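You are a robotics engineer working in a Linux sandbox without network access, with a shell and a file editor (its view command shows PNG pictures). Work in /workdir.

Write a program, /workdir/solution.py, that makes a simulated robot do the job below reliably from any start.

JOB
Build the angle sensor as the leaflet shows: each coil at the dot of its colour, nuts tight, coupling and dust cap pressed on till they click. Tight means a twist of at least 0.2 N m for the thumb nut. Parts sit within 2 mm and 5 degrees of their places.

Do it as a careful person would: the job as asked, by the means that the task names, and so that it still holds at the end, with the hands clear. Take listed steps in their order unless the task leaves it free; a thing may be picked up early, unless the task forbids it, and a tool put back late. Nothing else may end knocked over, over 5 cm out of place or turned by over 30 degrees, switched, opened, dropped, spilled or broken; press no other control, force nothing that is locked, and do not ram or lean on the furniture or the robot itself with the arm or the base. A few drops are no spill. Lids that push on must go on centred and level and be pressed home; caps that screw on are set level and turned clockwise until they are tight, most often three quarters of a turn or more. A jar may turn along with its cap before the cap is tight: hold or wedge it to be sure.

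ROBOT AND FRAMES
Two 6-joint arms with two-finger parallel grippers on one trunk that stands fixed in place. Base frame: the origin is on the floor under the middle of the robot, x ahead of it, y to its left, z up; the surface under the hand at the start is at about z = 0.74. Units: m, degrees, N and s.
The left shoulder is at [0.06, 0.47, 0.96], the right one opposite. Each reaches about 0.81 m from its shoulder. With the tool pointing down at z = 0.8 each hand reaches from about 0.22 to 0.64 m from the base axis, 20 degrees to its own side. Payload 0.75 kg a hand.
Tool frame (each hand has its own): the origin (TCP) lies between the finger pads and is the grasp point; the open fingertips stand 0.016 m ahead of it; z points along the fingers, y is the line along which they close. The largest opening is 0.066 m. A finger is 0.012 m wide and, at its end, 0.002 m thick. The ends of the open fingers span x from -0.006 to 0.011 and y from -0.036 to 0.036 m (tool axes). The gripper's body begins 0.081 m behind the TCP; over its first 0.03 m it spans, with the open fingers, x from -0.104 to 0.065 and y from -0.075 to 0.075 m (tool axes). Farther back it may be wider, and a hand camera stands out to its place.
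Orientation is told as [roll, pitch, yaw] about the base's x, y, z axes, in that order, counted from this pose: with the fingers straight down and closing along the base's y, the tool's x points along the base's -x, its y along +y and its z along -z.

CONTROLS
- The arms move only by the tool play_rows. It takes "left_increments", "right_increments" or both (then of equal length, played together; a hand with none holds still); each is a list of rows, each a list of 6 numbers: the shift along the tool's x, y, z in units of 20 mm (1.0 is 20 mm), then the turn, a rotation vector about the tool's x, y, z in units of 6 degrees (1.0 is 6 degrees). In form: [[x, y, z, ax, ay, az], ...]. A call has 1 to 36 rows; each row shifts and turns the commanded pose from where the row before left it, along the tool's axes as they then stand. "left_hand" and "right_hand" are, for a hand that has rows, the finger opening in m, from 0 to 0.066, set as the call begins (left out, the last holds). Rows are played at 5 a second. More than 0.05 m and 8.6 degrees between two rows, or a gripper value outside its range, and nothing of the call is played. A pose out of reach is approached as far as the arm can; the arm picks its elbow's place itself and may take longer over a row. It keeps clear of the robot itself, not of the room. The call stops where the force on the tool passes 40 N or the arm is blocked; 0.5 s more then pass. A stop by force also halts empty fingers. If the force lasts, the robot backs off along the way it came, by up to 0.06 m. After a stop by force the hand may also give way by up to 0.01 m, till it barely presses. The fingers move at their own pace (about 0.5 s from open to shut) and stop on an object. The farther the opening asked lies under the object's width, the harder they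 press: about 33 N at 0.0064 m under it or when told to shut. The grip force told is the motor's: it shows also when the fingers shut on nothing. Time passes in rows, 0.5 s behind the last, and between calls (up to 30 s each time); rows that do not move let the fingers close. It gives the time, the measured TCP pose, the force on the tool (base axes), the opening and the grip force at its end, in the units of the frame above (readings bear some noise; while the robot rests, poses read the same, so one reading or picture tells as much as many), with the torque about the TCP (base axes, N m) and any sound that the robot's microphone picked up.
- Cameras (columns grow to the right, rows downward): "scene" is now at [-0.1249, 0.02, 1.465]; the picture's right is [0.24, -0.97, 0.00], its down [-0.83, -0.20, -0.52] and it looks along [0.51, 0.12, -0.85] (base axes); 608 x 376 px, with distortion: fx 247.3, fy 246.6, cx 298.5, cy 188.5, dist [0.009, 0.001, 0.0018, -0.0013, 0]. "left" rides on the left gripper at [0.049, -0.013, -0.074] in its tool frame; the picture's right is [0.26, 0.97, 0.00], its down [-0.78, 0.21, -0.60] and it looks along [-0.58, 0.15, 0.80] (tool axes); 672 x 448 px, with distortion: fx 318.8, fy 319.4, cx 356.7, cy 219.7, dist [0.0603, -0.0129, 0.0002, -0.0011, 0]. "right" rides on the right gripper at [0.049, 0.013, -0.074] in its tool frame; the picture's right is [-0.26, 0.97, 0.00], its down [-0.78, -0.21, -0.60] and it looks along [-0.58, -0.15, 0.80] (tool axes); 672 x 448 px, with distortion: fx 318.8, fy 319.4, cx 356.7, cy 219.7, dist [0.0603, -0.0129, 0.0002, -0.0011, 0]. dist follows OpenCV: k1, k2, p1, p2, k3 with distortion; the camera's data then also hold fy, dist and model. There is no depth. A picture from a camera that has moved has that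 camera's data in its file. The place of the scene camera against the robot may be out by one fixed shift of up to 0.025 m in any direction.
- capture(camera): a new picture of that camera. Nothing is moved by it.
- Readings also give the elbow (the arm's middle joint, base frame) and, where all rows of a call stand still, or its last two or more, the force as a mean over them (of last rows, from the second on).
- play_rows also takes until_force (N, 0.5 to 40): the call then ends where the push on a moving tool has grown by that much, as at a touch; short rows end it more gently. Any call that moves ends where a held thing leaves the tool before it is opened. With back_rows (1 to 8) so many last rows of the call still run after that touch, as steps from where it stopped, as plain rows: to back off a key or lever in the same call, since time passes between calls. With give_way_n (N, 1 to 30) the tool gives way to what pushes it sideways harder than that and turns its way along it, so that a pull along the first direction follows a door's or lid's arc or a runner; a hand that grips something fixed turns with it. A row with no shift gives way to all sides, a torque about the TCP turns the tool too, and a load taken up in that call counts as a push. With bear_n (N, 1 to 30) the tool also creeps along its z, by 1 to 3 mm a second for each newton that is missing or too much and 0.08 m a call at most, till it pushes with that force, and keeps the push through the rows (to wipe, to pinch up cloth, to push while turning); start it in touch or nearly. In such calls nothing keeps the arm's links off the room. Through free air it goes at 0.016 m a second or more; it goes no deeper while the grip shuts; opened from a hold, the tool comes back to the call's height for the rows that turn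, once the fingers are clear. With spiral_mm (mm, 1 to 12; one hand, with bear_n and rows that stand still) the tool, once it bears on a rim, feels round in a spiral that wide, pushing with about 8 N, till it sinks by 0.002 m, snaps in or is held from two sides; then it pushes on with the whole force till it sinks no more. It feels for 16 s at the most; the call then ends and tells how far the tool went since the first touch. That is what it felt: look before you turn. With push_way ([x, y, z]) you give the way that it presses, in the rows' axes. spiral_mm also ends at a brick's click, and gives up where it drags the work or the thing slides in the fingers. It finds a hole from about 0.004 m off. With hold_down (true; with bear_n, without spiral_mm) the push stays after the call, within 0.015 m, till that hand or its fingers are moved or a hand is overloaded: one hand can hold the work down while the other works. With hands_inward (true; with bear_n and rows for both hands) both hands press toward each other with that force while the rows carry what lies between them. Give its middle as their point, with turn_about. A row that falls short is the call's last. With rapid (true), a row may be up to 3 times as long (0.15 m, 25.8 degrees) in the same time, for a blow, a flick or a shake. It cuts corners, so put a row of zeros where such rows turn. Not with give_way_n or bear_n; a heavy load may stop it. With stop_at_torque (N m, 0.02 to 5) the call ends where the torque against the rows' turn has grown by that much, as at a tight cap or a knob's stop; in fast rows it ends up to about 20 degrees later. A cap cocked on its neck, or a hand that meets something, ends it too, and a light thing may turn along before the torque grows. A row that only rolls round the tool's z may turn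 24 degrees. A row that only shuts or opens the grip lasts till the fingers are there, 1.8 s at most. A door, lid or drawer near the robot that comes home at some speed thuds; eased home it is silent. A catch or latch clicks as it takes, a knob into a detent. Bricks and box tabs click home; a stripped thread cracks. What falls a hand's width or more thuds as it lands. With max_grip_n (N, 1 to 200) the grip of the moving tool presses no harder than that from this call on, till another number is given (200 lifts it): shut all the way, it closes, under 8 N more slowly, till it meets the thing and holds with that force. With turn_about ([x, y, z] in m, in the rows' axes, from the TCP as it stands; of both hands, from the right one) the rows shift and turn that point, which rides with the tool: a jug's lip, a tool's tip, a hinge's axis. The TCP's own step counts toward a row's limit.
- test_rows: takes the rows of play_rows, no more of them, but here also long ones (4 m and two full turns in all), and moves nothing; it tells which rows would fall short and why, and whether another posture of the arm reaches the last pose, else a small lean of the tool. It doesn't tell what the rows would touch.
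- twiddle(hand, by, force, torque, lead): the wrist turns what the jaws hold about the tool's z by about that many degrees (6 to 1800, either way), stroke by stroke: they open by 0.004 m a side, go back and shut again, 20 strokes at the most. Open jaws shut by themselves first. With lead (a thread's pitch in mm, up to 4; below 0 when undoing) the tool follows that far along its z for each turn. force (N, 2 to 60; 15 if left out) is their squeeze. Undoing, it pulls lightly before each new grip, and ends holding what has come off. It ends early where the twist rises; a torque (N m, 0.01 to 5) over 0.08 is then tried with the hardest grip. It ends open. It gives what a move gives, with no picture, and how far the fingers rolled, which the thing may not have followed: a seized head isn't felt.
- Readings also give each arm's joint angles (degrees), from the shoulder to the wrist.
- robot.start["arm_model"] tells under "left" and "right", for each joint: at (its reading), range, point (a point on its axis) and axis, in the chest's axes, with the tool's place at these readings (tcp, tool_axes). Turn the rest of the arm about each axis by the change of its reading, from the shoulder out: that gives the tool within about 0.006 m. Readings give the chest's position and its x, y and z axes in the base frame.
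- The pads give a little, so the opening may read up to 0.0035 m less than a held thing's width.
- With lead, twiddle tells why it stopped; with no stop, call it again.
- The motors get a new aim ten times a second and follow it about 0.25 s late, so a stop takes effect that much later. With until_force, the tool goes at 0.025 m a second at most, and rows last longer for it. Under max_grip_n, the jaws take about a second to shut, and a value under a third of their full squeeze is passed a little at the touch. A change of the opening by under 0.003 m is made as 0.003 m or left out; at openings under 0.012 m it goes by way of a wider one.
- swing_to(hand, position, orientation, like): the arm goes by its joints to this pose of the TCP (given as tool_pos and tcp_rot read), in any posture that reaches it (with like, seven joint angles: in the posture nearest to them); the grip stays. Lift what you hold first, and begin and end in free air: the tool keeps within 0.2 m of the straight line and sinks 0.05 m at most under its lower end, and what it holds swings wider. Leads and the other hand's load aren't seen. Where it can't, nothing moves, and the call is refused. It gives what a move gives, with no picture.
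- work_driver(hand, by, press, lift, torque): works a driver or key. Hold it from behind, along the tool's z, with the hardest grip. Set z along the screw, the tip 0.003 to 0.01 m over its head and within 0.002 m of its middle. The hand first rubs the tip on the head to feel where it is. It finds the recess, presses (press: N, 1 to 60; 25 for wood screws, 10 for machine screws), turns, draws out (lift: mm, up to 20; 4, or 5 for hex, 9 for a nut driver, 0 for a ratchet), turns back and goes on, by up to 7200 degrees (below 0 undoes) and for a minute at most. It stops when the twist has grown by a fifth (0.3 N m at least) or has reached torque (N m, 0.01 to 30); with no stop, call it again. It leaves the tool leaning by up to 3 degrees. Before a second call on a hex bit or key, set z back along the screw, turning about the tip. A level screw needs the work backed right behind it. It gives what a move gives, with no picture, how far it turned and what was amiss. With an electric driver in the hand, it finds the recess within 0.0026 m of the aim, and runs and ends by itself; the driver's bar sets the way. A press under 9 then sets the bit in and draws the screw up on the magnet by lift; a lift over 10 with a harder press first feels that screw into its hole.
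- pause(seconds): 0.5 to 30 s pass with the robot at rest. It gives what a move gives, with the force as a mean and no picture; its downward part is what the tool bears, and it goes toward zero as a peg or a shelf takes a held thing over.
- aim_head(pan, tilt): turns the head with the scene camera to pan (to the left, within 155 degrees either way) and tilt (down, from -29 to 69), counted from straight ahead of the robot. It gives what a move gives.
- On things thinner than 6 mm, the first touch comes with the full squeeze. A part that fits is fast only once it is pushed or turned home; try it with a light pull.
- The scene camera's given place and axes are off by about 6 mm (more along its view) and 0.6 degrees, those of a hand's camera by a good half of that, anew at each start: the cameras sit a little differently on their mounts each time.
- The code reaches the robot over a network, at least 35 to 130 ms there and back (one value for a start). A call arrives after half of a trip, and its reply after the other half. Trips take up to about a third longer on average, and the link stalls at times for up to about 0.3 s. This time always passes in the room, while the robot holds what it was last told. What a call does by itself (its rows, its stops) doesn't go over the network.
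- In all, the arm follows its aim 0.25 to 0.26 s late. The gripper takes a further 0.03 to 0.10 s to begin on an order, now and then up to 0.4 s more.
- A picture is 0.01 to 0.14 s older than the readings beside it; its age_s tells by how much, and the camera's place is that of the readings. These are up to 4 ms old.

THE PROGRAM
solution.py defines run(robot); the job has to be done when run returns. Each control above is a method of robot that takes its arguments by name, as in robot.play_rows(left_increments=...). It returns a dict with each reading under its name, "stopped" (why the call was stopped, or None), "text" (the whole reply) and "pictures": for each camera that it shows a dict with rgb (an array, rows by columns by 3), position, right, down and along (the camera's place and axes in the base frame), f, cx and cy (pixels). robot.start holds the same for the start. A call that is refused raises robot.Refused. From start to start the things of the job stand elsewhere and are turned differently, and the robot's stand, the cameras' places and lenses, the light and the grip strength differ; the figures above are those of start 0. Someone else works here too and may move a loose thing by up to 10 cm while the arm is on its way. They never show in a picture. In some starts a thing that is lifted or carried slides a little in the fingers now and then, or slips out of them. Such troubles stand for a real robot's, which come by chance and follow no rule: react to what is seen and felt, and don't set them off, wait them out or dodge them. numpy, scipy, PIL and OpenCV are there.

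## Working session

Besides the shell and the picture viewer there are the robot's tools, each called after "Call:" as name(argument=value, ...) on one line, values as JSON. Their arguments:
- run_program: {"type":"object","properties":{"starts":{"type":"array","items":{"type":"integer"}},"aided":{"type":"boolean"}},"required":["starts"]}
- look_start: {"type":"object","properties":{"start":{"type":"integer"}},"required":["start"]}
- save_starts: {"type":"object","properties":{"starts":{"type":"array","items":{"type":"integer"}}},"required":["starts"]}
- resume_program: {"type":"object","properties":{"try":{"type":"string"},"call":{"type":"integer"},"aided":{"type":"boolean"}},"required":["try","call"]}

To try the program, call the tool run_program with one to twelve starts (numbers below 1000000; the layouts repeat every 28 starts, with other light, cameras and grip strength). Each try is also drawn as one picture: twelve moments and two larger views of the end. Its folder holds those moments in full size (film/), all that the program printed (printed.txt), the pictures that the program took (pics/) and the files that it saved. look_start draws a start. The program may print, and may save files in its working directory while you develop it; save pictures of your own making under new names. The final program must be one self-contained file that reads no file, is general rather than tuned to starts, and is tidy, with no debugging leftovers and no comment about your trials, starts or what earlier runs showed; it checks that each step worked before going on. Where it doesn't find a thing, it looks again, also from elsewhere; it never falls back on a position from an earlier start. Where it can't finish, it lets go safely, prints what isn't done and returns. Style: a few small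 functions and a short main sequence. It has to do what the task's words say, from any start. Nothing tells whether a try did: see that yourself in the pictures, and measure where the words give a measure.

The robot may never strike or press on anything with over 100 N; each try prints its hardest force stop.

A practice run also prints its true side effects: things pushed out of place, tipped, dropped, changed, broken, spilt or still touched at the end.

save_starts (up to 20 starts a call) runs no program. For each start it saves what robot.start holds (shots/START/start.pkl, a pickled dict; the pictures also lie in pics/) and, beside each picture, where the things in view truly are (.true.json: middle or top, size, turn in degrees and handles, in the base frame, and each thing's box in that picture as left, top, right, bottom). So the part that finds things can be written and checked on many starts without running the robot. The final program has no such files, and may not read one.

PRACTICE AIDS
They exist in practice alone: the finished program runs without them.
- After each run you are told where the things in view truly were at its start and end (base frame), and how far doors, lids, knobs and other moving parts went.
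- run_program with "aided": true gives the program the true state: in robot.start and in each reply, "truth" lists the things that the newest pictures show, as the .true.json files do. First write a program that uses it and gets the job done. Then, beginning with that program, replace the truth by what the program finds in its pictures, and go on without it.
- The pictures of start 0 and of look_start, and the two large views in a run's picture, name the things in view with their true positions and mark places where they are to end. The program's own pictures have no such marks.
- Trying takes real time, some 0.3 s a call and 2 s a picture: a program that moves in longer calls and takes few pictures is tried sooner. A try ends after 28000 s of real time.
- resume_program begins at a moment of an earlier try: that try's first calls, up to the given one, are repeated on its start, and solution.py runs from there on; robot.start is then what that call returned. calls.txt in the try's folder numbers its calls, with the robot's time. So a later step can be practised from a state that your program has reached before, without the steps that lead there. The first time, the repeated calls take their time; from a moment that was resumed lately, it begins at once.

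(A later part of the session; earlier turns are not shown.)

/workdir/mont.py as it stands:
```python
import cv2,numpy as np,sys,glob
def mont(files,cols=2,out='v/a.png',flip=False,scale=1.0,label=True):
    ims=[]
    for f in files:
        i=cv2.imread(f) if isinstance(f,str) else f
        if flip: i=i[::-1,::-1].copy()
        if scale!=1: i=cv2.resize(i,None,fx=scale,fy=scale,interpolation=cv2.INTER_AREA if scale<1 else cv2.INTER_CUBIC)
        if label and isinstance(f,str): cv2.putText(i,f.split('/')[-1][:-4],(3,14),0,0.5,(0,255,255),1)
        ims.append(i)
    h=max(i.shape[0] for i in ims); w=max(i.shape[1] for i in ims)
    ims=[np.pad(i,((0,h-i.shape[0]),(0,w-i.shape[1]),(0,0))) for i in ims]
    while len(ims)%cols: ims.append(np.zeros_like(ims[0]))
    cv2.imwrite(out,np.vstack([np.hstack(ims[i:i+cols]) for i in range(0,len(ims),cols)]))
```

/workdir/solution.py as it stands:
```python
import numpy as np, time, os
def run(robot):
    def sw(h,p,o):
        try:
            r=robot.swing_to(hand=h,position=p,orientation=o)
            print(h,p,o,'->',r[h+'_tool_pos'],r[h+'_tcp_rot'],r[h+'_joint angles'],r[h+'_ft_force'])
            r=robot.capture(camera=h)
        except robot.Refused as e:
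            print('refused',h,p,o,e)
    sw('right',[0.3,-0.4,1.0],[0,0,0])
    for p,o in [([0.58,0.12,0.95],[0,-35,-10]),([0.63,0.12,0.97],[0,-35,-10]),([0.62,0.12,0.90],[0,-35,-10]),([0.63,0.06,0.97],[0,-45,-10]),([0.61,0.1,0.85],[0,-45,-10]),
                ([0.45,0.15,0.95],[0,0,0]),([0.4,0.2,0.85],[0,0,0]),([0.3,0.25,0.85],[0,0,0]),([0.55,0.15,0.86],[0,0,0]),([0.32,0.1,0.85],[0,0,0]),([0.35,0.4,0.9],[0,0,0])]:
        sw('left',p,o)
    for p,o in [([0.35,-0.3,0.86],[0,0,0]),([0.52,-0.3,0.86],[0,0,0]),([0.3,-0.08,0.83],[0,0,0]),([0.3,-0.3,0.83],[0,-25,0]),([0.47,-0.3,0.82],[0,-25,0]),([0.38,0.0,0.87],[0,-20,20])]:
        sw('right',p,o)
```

View /workdir/v/a.png

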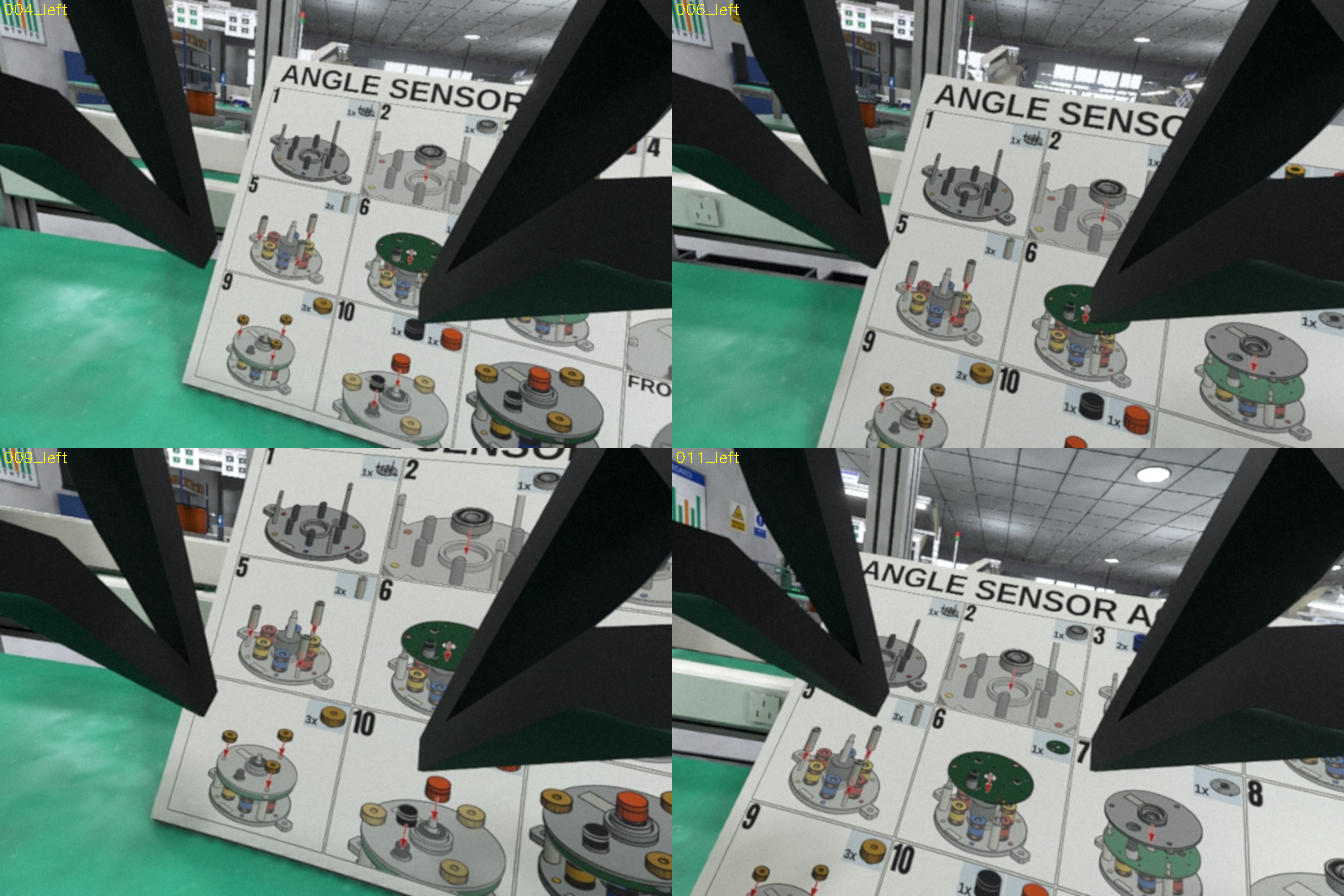

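View /workdir/v/b.png

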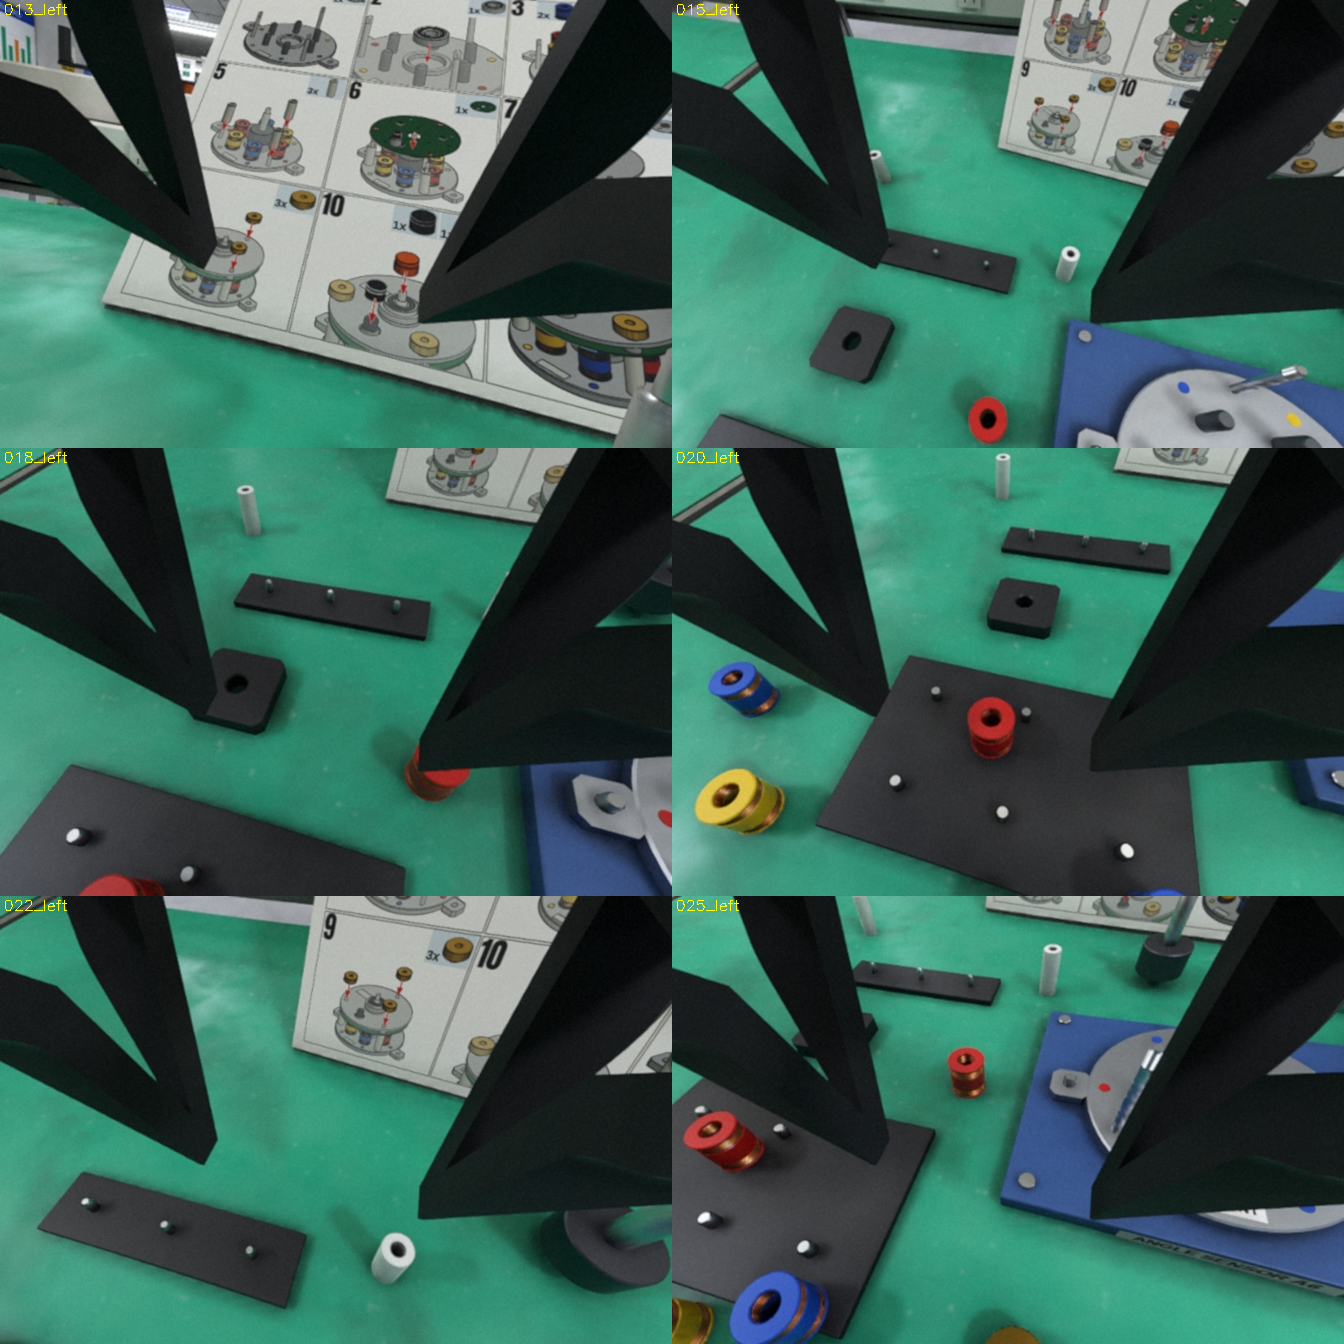

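View /workdir/v/c.png

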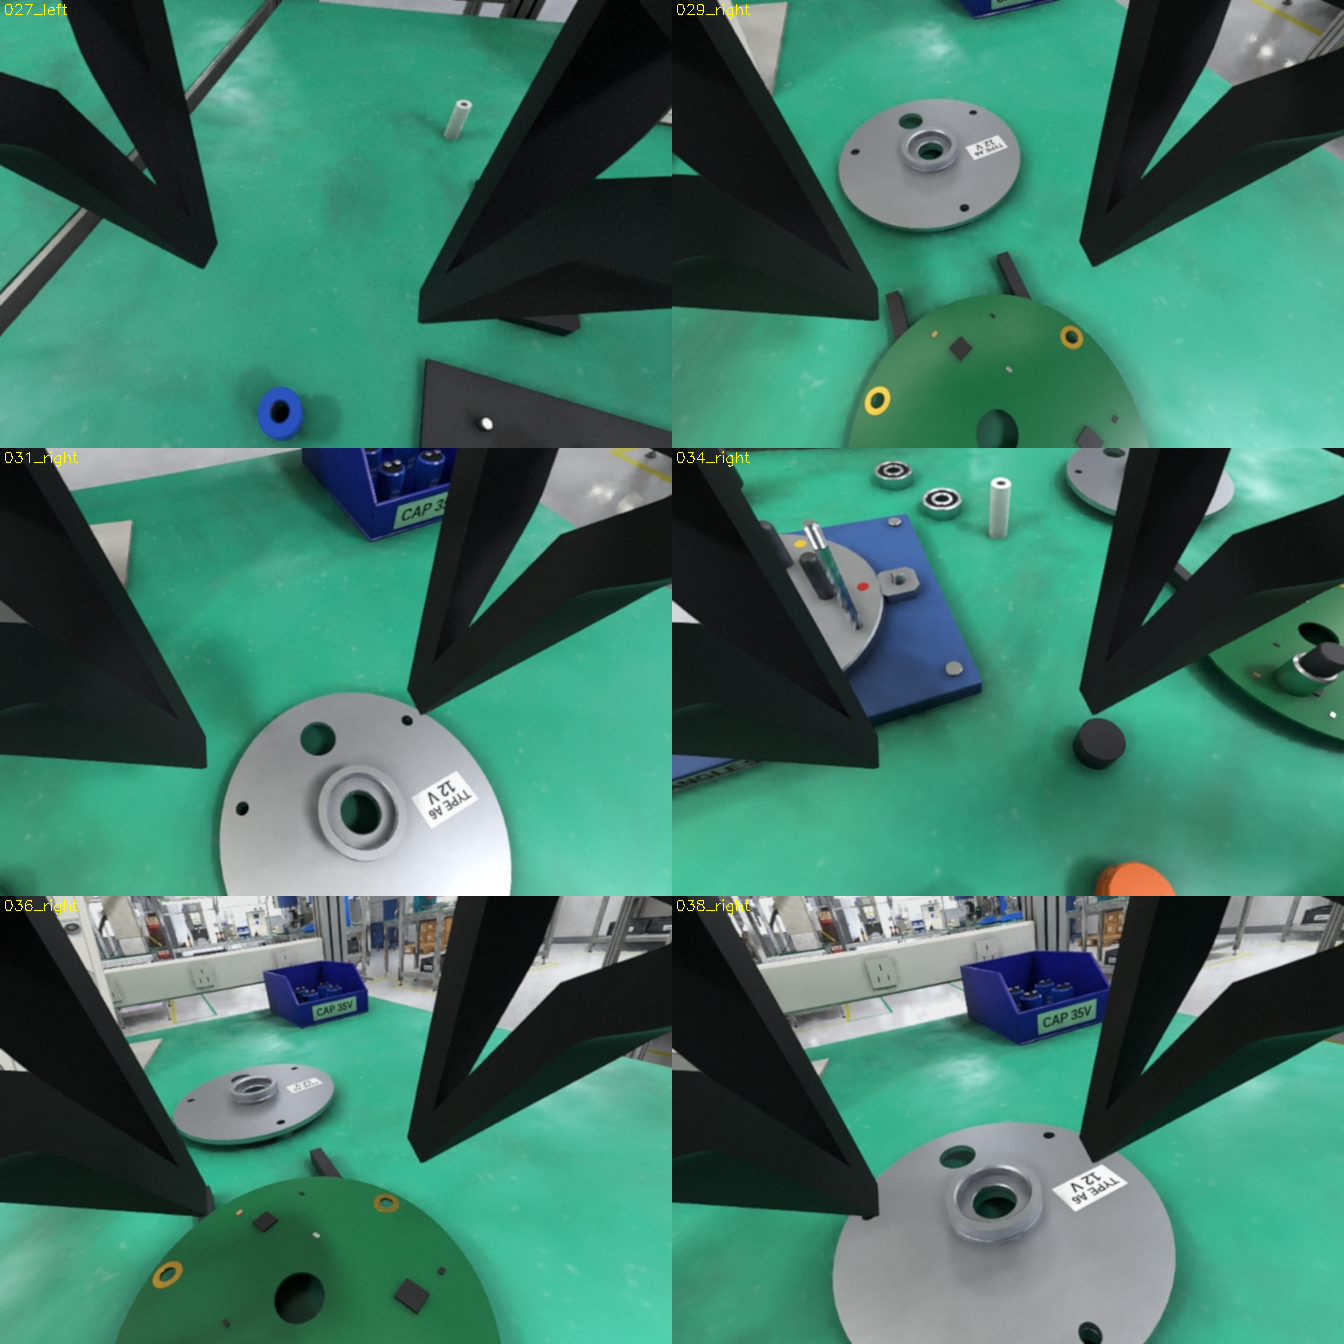

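```bash
cd /workdir; cat > t1.py <<'EOF'
import pickle,numpy as np,cv2
from mont import mont
def proj(p,P):
    d=P-p['position']; x=d@p['right'];y=d@p['down'];z=d@p['along']
    x/=z;y/=z;k1,k2,p1,p2,k3=p['dist'];r2=x*x+y*y;f=1+k1*r2+k2*r2*r2
    return np.stack([p['f']*(x*f+2*p1*x*y+p2*(r2+2*x*x))+p['cx'],p['fy']*(y*f+p1*(r2+2*y*y)+2*p2*x*y)+p['cy']],-1)
ims=[]
for s in range(28):
    d=pickle.load(open(f'shots/{s}/start.pkl','rb'));p=d['pictures']['scene']
    xs=np.arange(0.8,0.15,-0.0025);ys=np.arange(0.6,-0.55,-0.0025)
    X,Y=np.meshgrid(xs,ys,indexing='ij');P=np.stack([X,Y,X*0+0.75],-1)
    uv=proj(p,P).astype(np.float32)
    im=cv2.remap(p['rgb'],uv[...,0],uv[...,1],cv2.INTER_LINEAR)[...,::-1].copy()
    for sg in(1,-1): cv2.circle(im,(int((0.6-sg*0.47)/0.0025),int((0.8-0.06)/0.0025)),int(0.6/0.0025),(0,0,255),1)
    cv2.putText(im,str(s),(3,20),0,0.7,(0,255,255),2)
    ims.append(im)
    print(s,p['position'],p['f'],d['pictures']['left']['f'],d['pictures']['left']['cx'],d['pictures']['left']['cy'],d['pictures']['left']['dist'],d['left_elbow'],d['chest position'])
mont(ims,4,'v/a.png')
EOF
python3 t1.py
```

```text
0 [-0.1249  0.02    1.465 ] 247.3 318.8 356.7 219.7 [ 0.0603 -0.0129  0.0002 -0.0011  0.    ] [0.116, 0.374, 1.245] [0.0, 0.0001, 0.9601]
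1 [-0.1101  0.0139  1.4799] 311.6 318.8 356.7 219.7 [ 0.0603 -0.0129  0.0002 -0.0011  0.    ] [0.113, 0.445, 1.2601] [-0.0001, 0.0, 0.9599]
2 [-0.1073 -0.0099  1.4829] 284.7 318.8 356.7 219.7 [ 0.0603 -0.0129  0.0002 -0.0011  0.    ] [0.1121, 0.428, 1.2579] [-0.0, 0.0001, 0.9599]
3 [-0.1157  0.0095  1.4725] 311.2 318.8 356.7 219.7 [ 0.0603 -0.0129  0.0002 -0.0011  0.    ] [0.1452, 0.407, 1.247] [-0.0001, 0.0, 0.96]
4 [-0.1003  0.006   1.4933] 268.8 318.8 356.7 219.7 [ 0.0603 -0.0129  0.0002 -0.0011  0.    ] [0.0719, 0.4659, 1.2659] [-0.0001, 0.0001, 0.9599]
5 [-0.1043 -0.0024  1.4865] 266.9 318.8 356.7 219.7 [ 0.0603 -0.0129  0.0002 -0.0011  0.    ] [0.1859, 0.4229, 1.2349] [0.0, 0.0, 0.9599]
6 [-0.1136  0.0108  1.4751] 255.4 318.8 356.7 219.7 [ 0.0603 -0.0129  0.0002 -0.0011  0.    ] [0.1511, 0.4398, 1.2509] [0.0, -0.0001, 0.9603]
7 [-0.1039 -0.0141  1.4887] 318.9 318.8 356.7 219.7 [ 0.0603 -0.0129  0.0002 -0.0011  0.    ] [0.1448, 0.364, 1.234] [0.0001, -0.0002, 0.9599]
8 [-0.127   0.0125  1.4619] 264.8 318.8 356.7 219.7 [ 0.0603 -0.0129  0.0002 -0.0011  0.    ] [0.0869, 0.4489, 1.264] [-0.0001, -0.0, 0.9599]
9 [-0.1216  0.0081  1.4662] 231.8 318.8 356.7 219.7 [ 0.0603 -0.0129  0.0002 -0.0011  0.    ] [0.0407, 0.477, 1.265] [0.0, -0.0001, 0.96]
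10 [-0.1219 -0.0082  1.466 ] 231.3 318.8 356.7 219.7 [ 0.0603 -0.0129  0.0002 -0.0011  0.    ] [0.098, 0.4551, 1.263] [-0.0001, -0.0001, 0.9599]
11 [-0.1134  0.0016  1.4745] 300.8 318.8 356.7 219.7 [ 0.0603 -0.0129  0.0002 -0.0011  0.    ] [0.108, 0.466, 1.262] [-0.0, 0.0001, 0.9599]
12 [-0.1273 -0.0093  1.4612] 287.2 318.8 356.7 219.7 [ 0.0603 -0.0129  0.0002 -0.0011  0.    ] [0.1479, 0.3921, 1.242] [0.0, -0.0001, 0.9601]
13 [-0.1147  0.0277  1.4778] 236.5 318.8 356.7 219.7 [ 0.0603 -0.0129  0.0002 -0.0011  0.    ] [0.1279, 0.437, 1.256] [-0.0001, 0.0001, 0.96]
14 [-0.1037 -0.0121  1.4887] 263.3 318.8 356.7 219.7 [ 0.0603 -0.0129  0.0002 -0.0011  0.    ] [0.0728, 0.4631, 1.2659] [-0.0, -0.0002, 0.9601]
15 [-0.1263  0.0327  1.4675] 283.9 318.8 356.7 219.7 [ 0.0603 -0.0129  0.0002 -0.0011  0.    ] [0.0541, 0.472, 1.266] [-0.0, -0.0001, 0.9601]
16 [-1.0370e-01  1.2000e-03  1.4876e+00] 302.7 318.8 356.7 219.7 [ 0.0603 -0.0129  0.0002 -0.0011  0.    ] [0.1358, 0.4142, 1.2508] [0.0002, 0.0002, 0.9602]
17 [-0.1166  0.0062  1.4712] 304.8 318.8 356.7 219.7 [ 0.0603 -0.0129  0.0002 -0.0011  0.    ] [0.05, 0.474, 1.2661] [0.0001, -0.0001, 0.9598]
18 [-0.1288  0.0158  1.4609] 298.6 318.8 356.7 219.7 [ 0.0603 -0.0129  0.0002 -0.0011  0.    ] [0.1299, 0.4109, 1.2519] [-0.0002, -0.0, 0.9599]
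19 [-1.2440e-01  1.2000e-03  1.4633e+00] 278.4 318.8 356.7 219.7 [ 0.0603 -0.0129  0.0002 -0.0011  0.    ] [0.0718, 0.4639, 1.2659] [-0.0001, 0.0001, 0.9598]
20 [-0.1046 -0.0057  1.4865] 231.4 318.8 356.7 219.7 [ 0.0603 -0.0129  0.0002 -0.0011  0.    ] [0.101, 0.4549, 1.263] [-0.0001, 0.0, 0.96]
21 [-0.1312 -0.0082  1.458 ] 231.0 318.8 356.7 219.7 [ 0.0603 -0.0129  0.0002 -0.0011  0.    ] [0.0709, 0.469, 1.266] [0.0002, -0.0001, 0.9601]
22 [-0.1295  0.0093  1.4594] 279.3 318.8 356.7 219.7 [ 0.0603 -0.0129  0.0002 -0.0011  0.    ] [0.0821, 0.4639, 1.2648] [-0.0, 0.0001, 0.9599]
23 [-0.125   0.0055  1.463 ] 276.2 318.8 356.7 219.7 [ 0.0603 -0.0129  0.0002 -0.0011  0.    ] [0.1009, 0.4478, 1.2619] [-0.0, 0.0, 0.96]
24 [-0.1185  0.0095  1.4695] 291.0 318.8 356.7 219.7 [ 0.0603 -0.0129  0.0002 -0.0011  0.    ] [0.1089, 0.4441, 1.261] [0.0001, -0.0001, 0.9602]
25 [-0.1201 -0.0119  1.4681] 291.4 318.8 356.7 219.7 [ 0.0603 -0.0129  0.0002 -0.0011  0.    ] [0.059, 0.4701, 1.2658] [0.0001, 0.0001, 0.96]
26 [-0.1193  0.026   1.4721] 253.1 318.8 356.7 219.7 [ 0.0603 -0.0129  0.0002 -0.0011  0.    ] [0.057, 0.4699, 1.266] [0.0001, 0.0001, 0.96]
27 [-0.1116 -0.0101  1.4772] 263.8 318.8 356.7 219.7 [ 0.0603 -0.0129  0.0002 -0.0011  0.    ] [0.1191, 0.4222, 1.256] [-0.0002, -0.0, 0.9599]
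```

View /workdir/v/a.png

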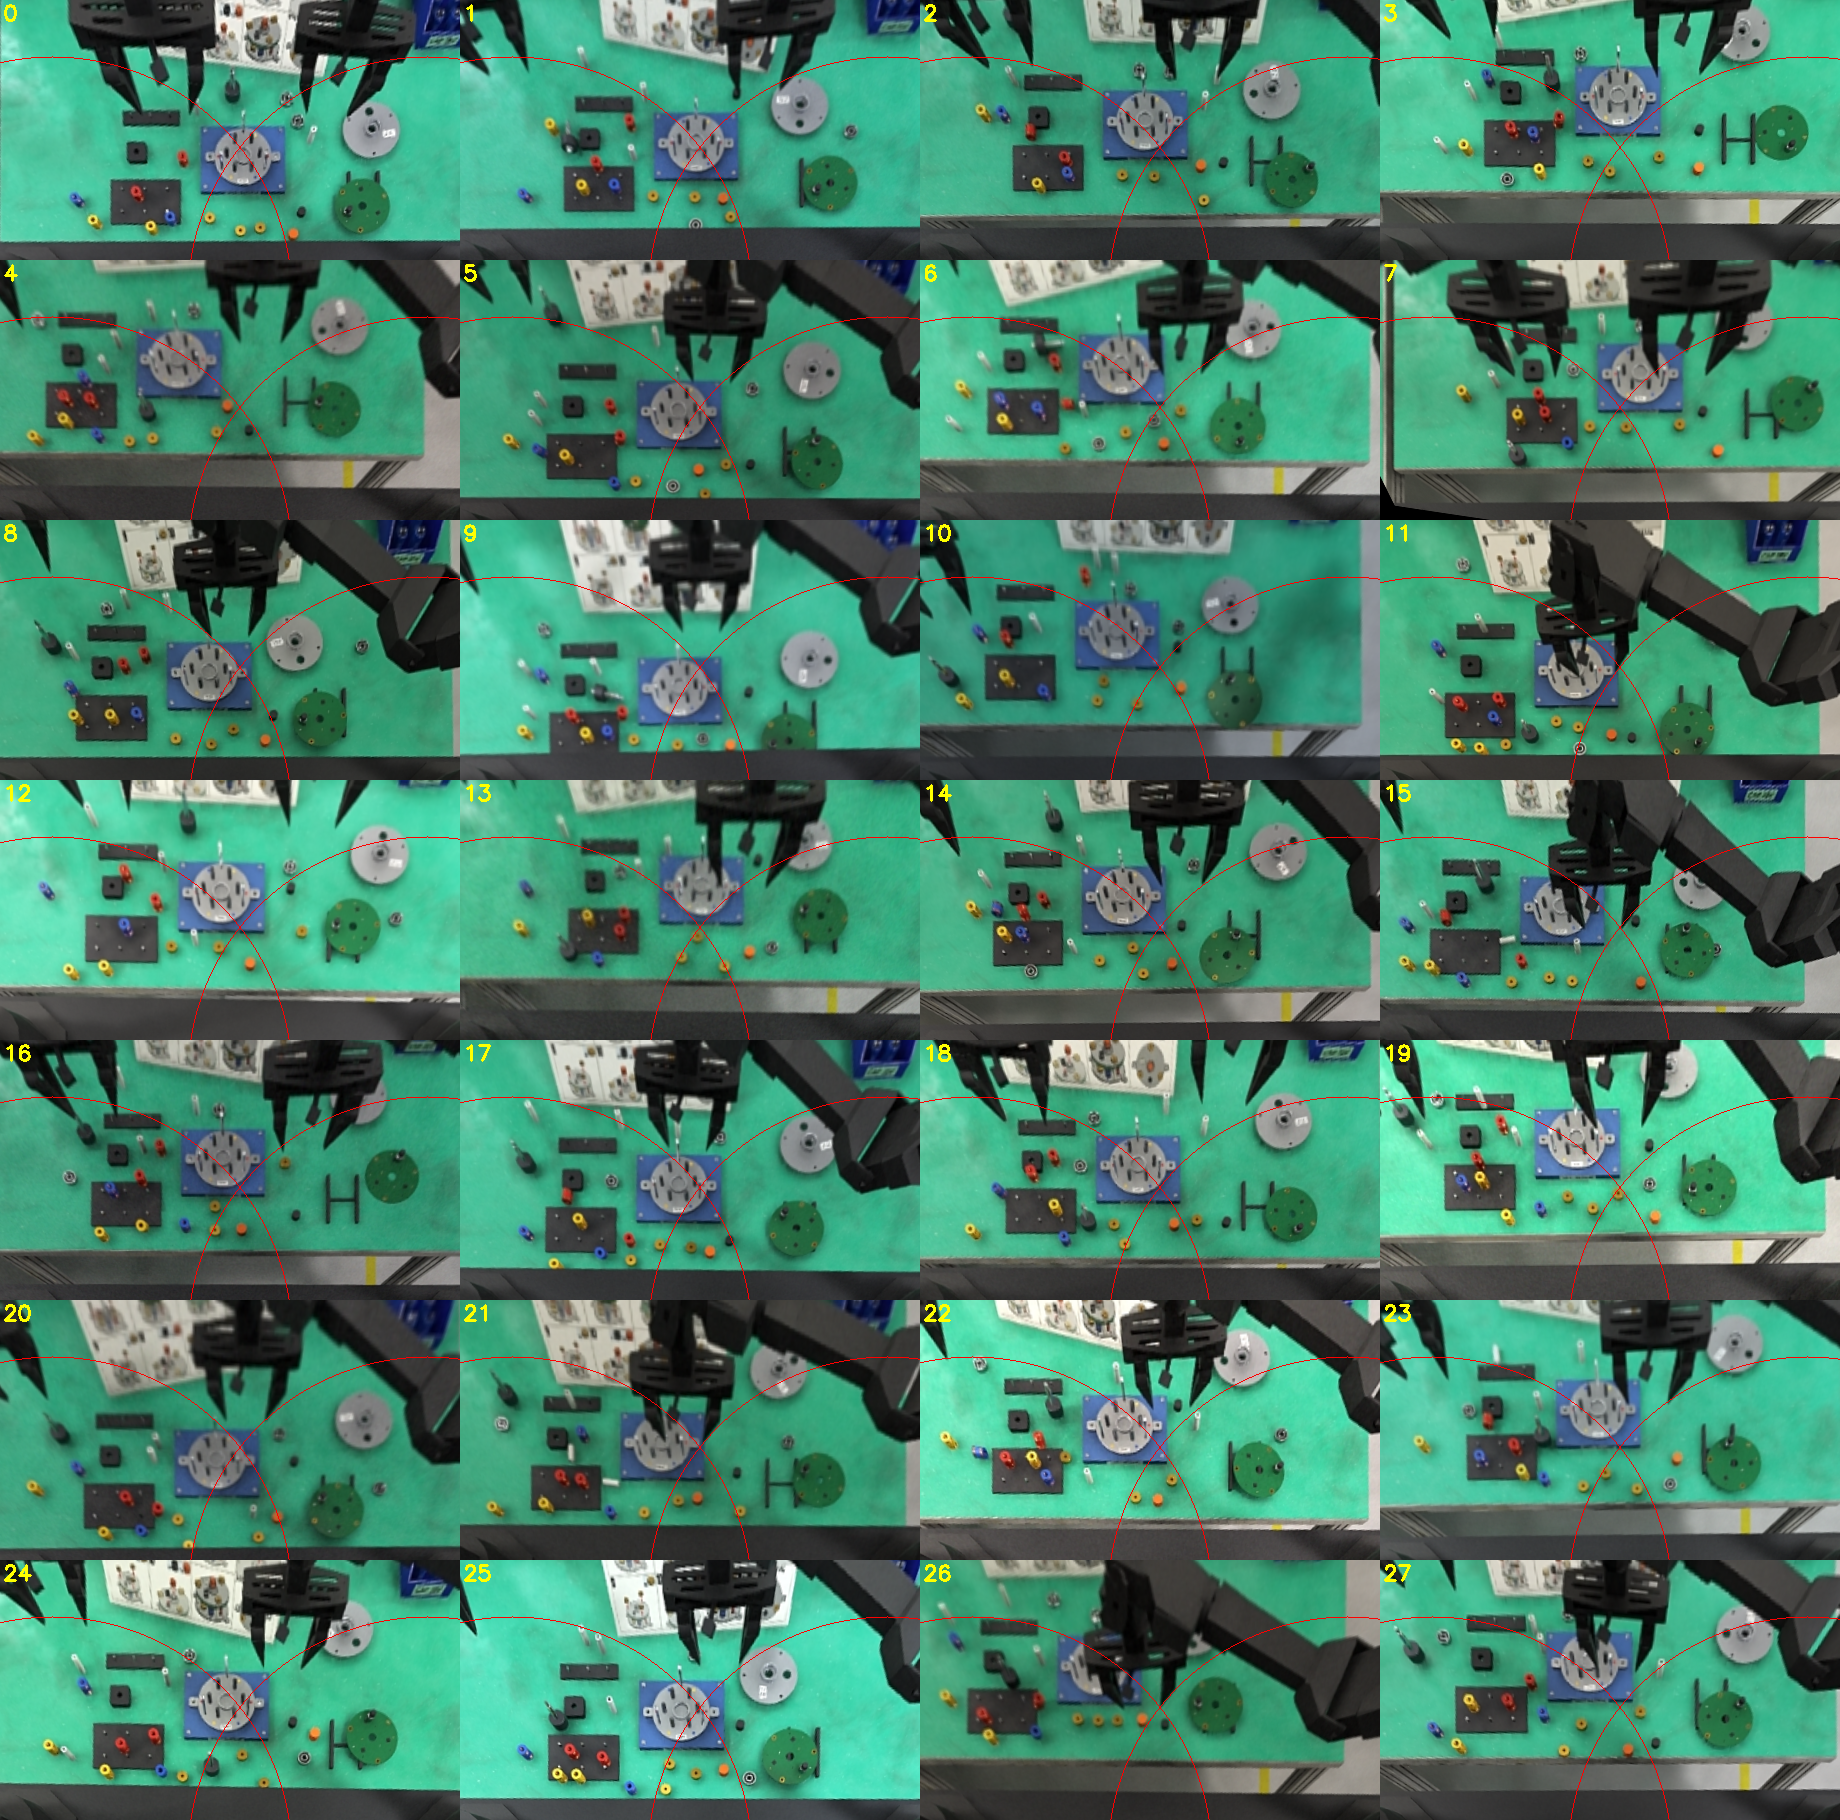

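```bash
cd /workdir; mkdir -p exp; cat > exp/kin.py <<'EOF'
import numpy as np, time, pickle
from scipy.spatial.transform import Rotation as Rot
R0=np.diag([-1.,1,-1])
def rmat(rpy): return Rot.from_euler('xyz',rpy,degrees=True).as_matrix()@R0
def rpy(R): return Rot.from_matrix(R@R0).as_euler('xyz',degrees=True)
def Rz(a): c,s=np.cos(a),np.sin(a); return np.array([[c,-s,0],[s,c,0],[0,0,1]])
def Ry(a): c,s=np.cos(a),np.sin(a); return np.array([[c,0,s],[0,1,0],[-s,0,c]])
SG={'left':-1,'right':1}
L3=0.1998
def fk(h,q):
    s=SG[h]; q=np.asarray(q)
    A=Rz(s*q[0]); p=np.array([0.06,-s*0.47,0.96])
    e=p+A@Ry(q[1])@[0.06,0,0.3]
    B=A@Ry(q[1]+q[2]); w=e+B@[0,0,0.3]
    R=B@Rz(s*q[3])@Ry(q[4])@Rz(s*q[5])
    return w+R[:,2]*L3,R
def ik(h,p,R,near=None):
    s=SG[h]; w=np.asarray(p)-R[:,2]*L3-[0.06,-s*0.47,0.96]
    q1=s*np.arctan2(w[1],w[0]); r=np.hypot(w[0],w[1]); d=np.hypot(r,w[2]); a=np.hypot(.06,.3); off=np.arctan2(.06,.3)
    c=(d*d-a*a-.09)/(2*a*.3)
    if abs(c)>1: return None
    b=np.arccos(c); q2=np.arctan2(r,w[2])-np.arctan2(.3*np.sin(b),a+.3*np.cos(b))-off; q3=b+off
    M=(Rz(s*q1)@Ry(q2+q3)).T@R
    q5=np.arccos(np.clip(M[2,2],-1,1)); q4=s*np.arctan2(M[1,2],M[0,2]); q6=s*np.arctan2(M[2,1],-M[2,0])
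    return np.array([q1,q2,q3,q4,q5,q6])
def jac(h,q):
    p,R=fk(h,q); J=np.zeros((6,6))
    for i in range(6):
        d=np.zeros(6); d[i]=1e-6; p2,R2=fk(h,q+d)
        J[:3,i]=(p2-p)/1e-6; J[3:,i]=Rot.from_matrix(R2@R.T).as_rotvec()/1e-6
    return J
def rowsto(p,R,p2,R2,n=None):
    rv=Rot.from_matrix(R.T@R2).as_rotvec()
    n=n or max(1,int(np.ceil(max(np.linalg.norm(p2-p)/0.03,np.degrees(np.linalg.norm(rv))/7))))
    out=[]
    for i in range(n):
        Ri=R@Rot.from_rotvec(rv*i/n).as_matrix()
        out.append(list(Ri.T@(p2-p)/n/0.02)+list(np.degrees(rv)/n/6))
    return out
def qof(r,h): return np.radians(np.delete(r[h+'_joint angles'],2))
def tilt(h,p,th,daz=0):
    az=np.arctan2(p[1]+SG[h]*0.47,p[0]-0.06)+np.radians(daz)
    return Rz(az)@Ry(-np.radians(th))@R0
EOF
cat > exp/e1.py <<'EOF'
def run(robot):
    log=[]
    h='left'
    robot.swing_to(hand='right',position=[0.3,-0.4,1.0],orientation=[0,0,0])
    for p0,th in [([0.5,0.05,0.93],25),([0.35,0.3,0.9],10)]:
        p=np.array(p0);R=tilt(h,p,th)
        r=robot.swing_to(hand=h,position=list(p),orientation=list(rpy(R)))
        q0=ik(h,p,R); log.append(('sw',q0,r))
        r=robot.pause(seconds=1); log.append(('pause',q0,r))
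        for j in range(6):
            st=np.radians([0.25,0.25,0.25,0.5,0.5,0.5][j])
            for k in [1,2,3,4,6,5,4,3,2,1,0,-1,-3,-2,-1,0]:
                q=q0.copy(); q[j]+=k*st
                p2,R2=fk(h,q)
                t=time.time()
                r=robot.play_rows(left_increments=rowsto(p,R,p2,R2,1)); p,R=p2,R2
                r.pop('pictures',None)
                log.append((j,q,r))
        print(r['text'],r.keys(),time.time()-t)
    for l in log: l[2].pop('pictures',None)
    pickle.dump(log,open('log.pkl','wb'))
EOF
cat exp/kin.py exp/e1.py > solution.py
```

```text
(no output)
```

Call:
run_program(starts=[0,1])

```text
start 0: the program ran to its end; ended at 155 s after 197 calls; force stops 0; side effects: none; picture: runs/006_start0/film.png
truly, at the start (base frame, m): coil middle [0.328, 0.26, 0.759], turned 67.0 degrees; coil middle [0.262, 0.366, 0.753], turned -124.0 degrees; coil middle [0.266, 0.177, 0.759], turned -90.0 degrees; coil middle [0.418, 0.148, 0.753], turned 80.0 degrees; coil middle [0.247, 0.225, 0.753], turned 107.0 degrees; coil middle [0.317, 0.411, 0.753], turned -1.0 degrees; ball bearing middle [0.517, -0.137, 0.745], turned -89.0 degrees; ball bearing middle [0.573, -0.11, 0.745], turned 113.0 degrees; magnet shaft middle [0.578, 0.025, 0.779], turned -77.0 degrees; spacer middle [0.544, 0.114, 0.759], turned -112.0 degrees; spacer middle [0.472, -0.169, 0.759], turned 136.0 degrees; spacer middle [0.612, 0.326, 0.759], turned 155.0 degrees; round circuit board middle [0.302, -0.296, 0.763], turned -155.0 degrees; end plate middle [0.491, -0.318, 0.751], turned 96.0 degrees; thumb nut middle [0.273, 0.082, 0.747], turned -62.0 degrees; thumb nut middle [0.241, 0.006, 0.747], turned -85.0 degrees
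truly, at the end (base frame, m): coil middle [0.328, 0.26, 0.759], turned 67.0 degrees; coil middle [0.262, 0.366, 0.753], turned -124.0 degrees; coil middle [0.266, 0.177, 0.759], turned -90.0 degrees; coil middle [0.418, 0.148, 0.753], turned 80.0 degrees; coil middle [0.247, 0.225, 0.753], turned 107.0 degrees; coil middle [0.317, 0.411, 0.753], turned -1.0 degrees; ball bearing middle [0.517, -0.137, 0.745], turned -89.0 degrees; ball bearing middle [0.573, -0.11, 0.745], turned 113.0 degrees; magnet shaft middle [0.578, 0.025, 0.779], turned -77.0 degrees; spacer middle [0.544, 0.114, 0.759], turned -112.0 degrees; spacer middle [0.472, -0.169, 0.759], turned 136.0 degrees; spacer middle [0.612, 0.326, 0.759], turned 155.0 degrees; round circuit board middle [0.302, -0.296, 0.763], turned -155.0 degrees; end plate middle [0.491, -0.318, 0.751], turned 96.0 degrees; thumb nut middle [0.273, 0.082, 0.747], turned -62.0 degrees; thumb nut middle [0.241, 0.006, 0.747], turned -85.0 degrees
clock: 78.0
left_tool_pos: [0.4984, 0.0522, 0.9118]
left_tcp_rot: [0.2, -23.2, -44.2]
left_ft_force: [4.2, -4.3, -1.1]
left_wrist_torque: [-0.05, -0.05, -0.04]
left_width: 0.066
left_gripper_force: 0.1
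left_joint angles: [43.6, 38.6, 0.0, 63.4, 0.1, 54.9, -0.6]
left_elbow: [0.2291, 0.3088, 1.157]
right_tool_pos: [0.2996, -0.3988, 0.9959]
right_tcp_rot: [-0.1, 0.8, -0.1]
right_ft_force: [5.1, 1.8, 1.4]
right_wrist_torque: [0.01, 0.03, -0.13]
right_width: 0.066
right_gripper_force: 0.2
right_joint angles: [16.4, -18.6, 0.0, 121.7, 0.2, 77.8, 16.4]
right_elbow: [0.0219, -0.4811, 1.2629]
left joints allow a turn about the tool's z of: [170.0, -170.0]
chest position: [0.0, 0.0001, 0.9601]
chest axes: [[1.0, 0.0, 0.0], [0.0, 1.0, 0.0], [0.0, 0.0, 1.0]]
head pan, tilt: [13.7, 58.5] dict_keys(['stopped', 'text', 'clock', 'left_tool_pos', 'left_tcp_rot', 'left_ft_force', 'left_wrist_torque', 'left_width', 'left_gripper_force', 'left_joint angles', 'left_elbow', 'right_tool_pos', 'right_tcp_rot', 'right_ft_force', 'right_wrist_torque', 'right_width', 'right_gripper_force', 'right_joint angles', 'right_elbow', "left joints allow a turn about the tool's z of", 'chest position', 'chest axes', 'head pan, tilt']) 0.47522878646850586
clock: 154.8
left_tool_pos: [0.3467, 0.302, 0.8943]
left_tcp_rot: [0.0, -8.9, -30.7]
left_ft_force: [1.5, -0.3, -0.2]
left_wrist_torque: [0.06, -0.09, -0.08]
left_width: 0.066
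left_gripper_force: 0.1
left_joint angles: [30.3, -1.1, 0.0, 125.5, 0.0, 46.7, -0.4]
left_elbow: [0.1059, 0.4431, 1.261]
right_tool_pos: [0.2995, -0.3989, 0.9958]
right_tcp_rot: [-0.1, 0.8, -0.1]
right_ft_force: [5.0, 3.3, 1.3]
right_wrist_torque: [-0.02, 0.05, -0.11]
right_width: 0.066
right_gripper_force: 0.0
right_joint angles: [16.4, -18.6, 0.0, 121.7, 0.2, 77.8, 16.4]
right_elbow: [0.0219, -0.4811, 1.2629]
left joints allow a turn about the tool's z of: [170.0, -170.0]
chest position: [0.0, 0.0001, 0.9601]
chest axes: [[1.0, 0.0, 0.0], [0.0, 1.0, 0.0], [0.0, 0.0, 1.0]]
head pan, tilt: [13.7, 58.5] dict_keys(['stopped', 'text', 'clock', 'left_tool_pos', 'left_tcp_rot', 'left_ft_force', 'left_wrist_torque', 'left_width', 'left_gripper_force', 'left_joint angles', 'left_elbow', 'right_tool_pos', 'right_tcp_rot', 'right_ft_force', 'right_wrist_torque', 'right_width', 'right_gripper_force', 'right_joint angles', 'right_elbow', "left joints allow a turn about the tool's z of", 'chest position', 'chest axes', 'head pan, tilt']) 0.4356265068054199

start 1: the program ran to its end; ended at 171 s after 197 calls; force stops 0; side effects: none; picture: runs/006_start1/film.png
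truly, at the start (base frame, m): coil middle [0.369, 0.243, 0.759], turned -94.0 degrees; coil middle [0.464, 0.355, 0.753], turned 166.0 degrees; coil middle [0.313, 0.199, 0.759], turned -102.0 degrees; coil middle [0.474, 0.163, 0.753], turned 158.0 degrees; coil middle [0.312, 0.278, 0.759], turned 95.0 degrees; coil middle [0.296, 0.423, 0.753], turned 149.0 degrees; ball bearing middle [0.224, 0.002, 0.745], turned 36.0 degrees; ball bearing middle [0.456, -0.387, 0.745], turned 57.0 degrees; magnet shaft middle [0.437, 0.312, 0.759], turned 94.0 degrees; spacer middle [0.397, 0.156, 0.759], turned 80.0 degrees; spacer middle [0.545, 0.126, 0.759], turned 67.0 degrees; spacer middle [0.629, 0.275, 0.759], turned 45.0 degrees; round circuit board middle [0.325, -0.333, 0.763], turned -150.0 degrees; end plate middle [0.517, -0.258, 0.751], turned -91.0 degrees; thumb nut middle [0.295, 0.107, 0.747], turned -100.0 degrees; thumb nut middle [0.292, 0.004, 0.747], turned -148.0 degrees
truly, at the end (base frame, m): coil middle [0.369, 0.243, 0.759], turned -94.0 degrees; coil middle [0.464, 0.355, 0.753], turned 166.0 degrees; coil middle [0.313, 0.199, 0.759], turned -102.0 degrees; coil middle [0.474, 0.163, 0.753], turned 158.0 degrees; coil middle [0.312, 0.278, 0.759], turned 95.0 degrees; coil middle [0.296, 0.423, 0.753], turned 149.0 degrees; ball bearing middle [0.224, 0.002, 0.745], turned 36.0 degrees; ball bearing middle [0.456, -0.387, 0.745], turned 57.0 degrees; magnet shaft middle [0.437, 0.312, 0.759], turned 94.0 degrees; spacer middle [0.397, 0.156, 0.759], turned 80.0 degrees; spacer middle [0.545, 0.126, 0.759], turned 67.0 degrees; spacer middle [0.629, 0.275, 0.759], turned 45.0 degrees; round circuit board middle [0.325, -0.333, 0.763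], turned -150.0 degrees; end plate middle [0.517, -0.258, 0.751], turned -91.0 degrees; thumb nut middle [0.295, 0.107, 0.747], turned -100.0 degrees; thumb nut middle [0.292, 0.004, 0.747], turned -148.0 degrees
clock: 86.1
left_tool_pos: [0.4975, 0.0543, 0.9112]
left_tcp_rot: [0.2, -22.6, -43.8]
left_ft_force: [-2.2, 4.2, -1.9]
left_wrist_torque: [0.0, -0.11, -0.09]
left_width: 0.066
left_gripper_force: 0.0
left_joint angles: [43.5, 38.5, 0.0, 63.4, -0.1, 55.5, -0.3]
left_elbow: [0.2291, 0.3089, 1.1581]
right_tool_pos: [0.2992, -0.399, 0.996]
right_tcp_rot: [-0.3, 1.0, 0.3]
right_ft_force: [4.4, 2.1, 2.2]
right_wrist_torque: [0.0, 0.08, -0.07]
right_width: 0.066
right_gripper_force: 0.0
right_joint angles: [16.5, -18.6, 0.0, 121.6, 0.0, 78.0, 16.2]
right_elbow: [0.023, -0.4811, 1.263]
left joints allow a turn about the tool's z of: [170.0, -170.0]
chest position: [-0.0001, 0.0, 0.9599]
chest axes: [[1.0, 0.0, 0.0], [0.0, 1.0, 0.0], [0.0, 0.0, 1.0]]
head pan, tilt: [8.2, 49.2] dict_keys(['stopped', 'text', 'clock', 'left_tool_pos', 'left_tcp_rot', 'left_ft_force', 'left_wrist_torque', 'left_width', 'left_gripper_force', 'left_joint angles', 'left_elbow', 'right_tool_pos', 'right_tcp_rot', 'right_ft_force', 'right_wrist_torque', 'right_width', 'right_gripper_force', 'right_joint angles', 'right_elbow', "left joints allow a turn about the tool's z of", 'chest position', 'chest axes', 'head pan, tilt']) 0.5125484466552734
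clock: 170.9
left_tool_pos: [0.3477, 0.3023, 0.8955]
left_tcp_rot: [0.2, -9.0, -30.5]
left_ft_force: [2.0, -0.3, 2.0]
left_wrist_torque: [-0.01, 0.08, -0.06]
left_width: 0.066
left_gripper_force: 0.1
left_joint angles: [30.4, -1.1, 0.0, 125.3, -0.2, 46.9, 0.0]
left_elbow: [0.1059, 0.4431, 1.2612]
right_tool_pos: [0.2991, -0.3991, 0.9959]
right_tcp_rot: [-0.3, 1.0, 0.3]
right_ft_force: [5.5, 2.2, 1.6]
right_wrist_torque: [0.01, 0.11, -0.06]
right_width: 0.066
right_gripper_force: 0.1
right_joint angles: [16.5, -18.6, 0.0, 121.6, 0.0, 78.0, 16.2]
right_elbow: [0.022, -0.481, 1.263]
left joints allow a turn about the tool's z of: [170.0, -170.0]
chest position: [-0.0001, 0.0, 0.9599]
chest axes: [[1.0, 0.0, 0.0], [0.0, 1.0, 0.0], [0.0, 0.0, 1.0]]
head pan, tilt: [8.2, 49.2] dict_keys(['stopped', 'text', 'clock', 'left_tool_pos', 'left_tcp_rot', 'left_ft_force', 'left_wrist_torque', 'left_width', 'left_gripper_force', 'left_joint angles', 'left_elbow', 'right_tool_pos', 'right_tcp_rot', 'right_ft_force', 'right_wrist_torque', 'right_width', 'right_gripper_force', 'right_joint angles', 'right_elbow', "left joints allow a turn about the tool's z of", 'chest position', 'chest axes', 'head pan, tilt']) 0.47278261184692383
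```

```bash
cd /workdir; ls -la --time-style=full-iso runs/*start[01]/printed.txt runs/*start[01]/solution.py; ls runs/00[6-9]*/pics | head
```

```text
-rw-r--r-- 1 agent agent 9168 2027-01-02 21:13:12.024109338 +0000 runs/004_start0/printed.txt
-rw-r--r-- 1 agent agent 1158 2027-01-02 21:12:57.071948256 +0000 runs/004_start0/solution.py
-rw-r--r-- 1 agent agent 2547 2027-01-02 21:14:46.316113845 +0000 runs/005_start0/printed.txt
-rw-r--r-- 1 agent agent  966 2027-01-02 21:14:12.683814317 +0000 runs/005_start0/solution.py
-rw-r--r-- 1 agent agent 2475 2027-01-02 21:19:50.557193176 +0000 runs/006_start0/printed.txt
-rw-r--r-- 1 agent agent 2886 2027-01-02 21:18:04.737945934 +0000 runs/006_start0/solution.py
-rw-r--r-- 1 agent agent 2465 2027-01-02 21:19:58.356128763 +0000 runs/006_start1/printed.txt
-rw-r--r-- 1 agent agent 2886 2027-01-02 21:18:05.975495808 +0000 runs/006_start1/solution.py
runs/006_start0/pics:
000_left.json
000_left.png
000_right.json
000_right.png
000_scene.json
000_scene.png

runs/006_start1/pics:
000_left.json
```

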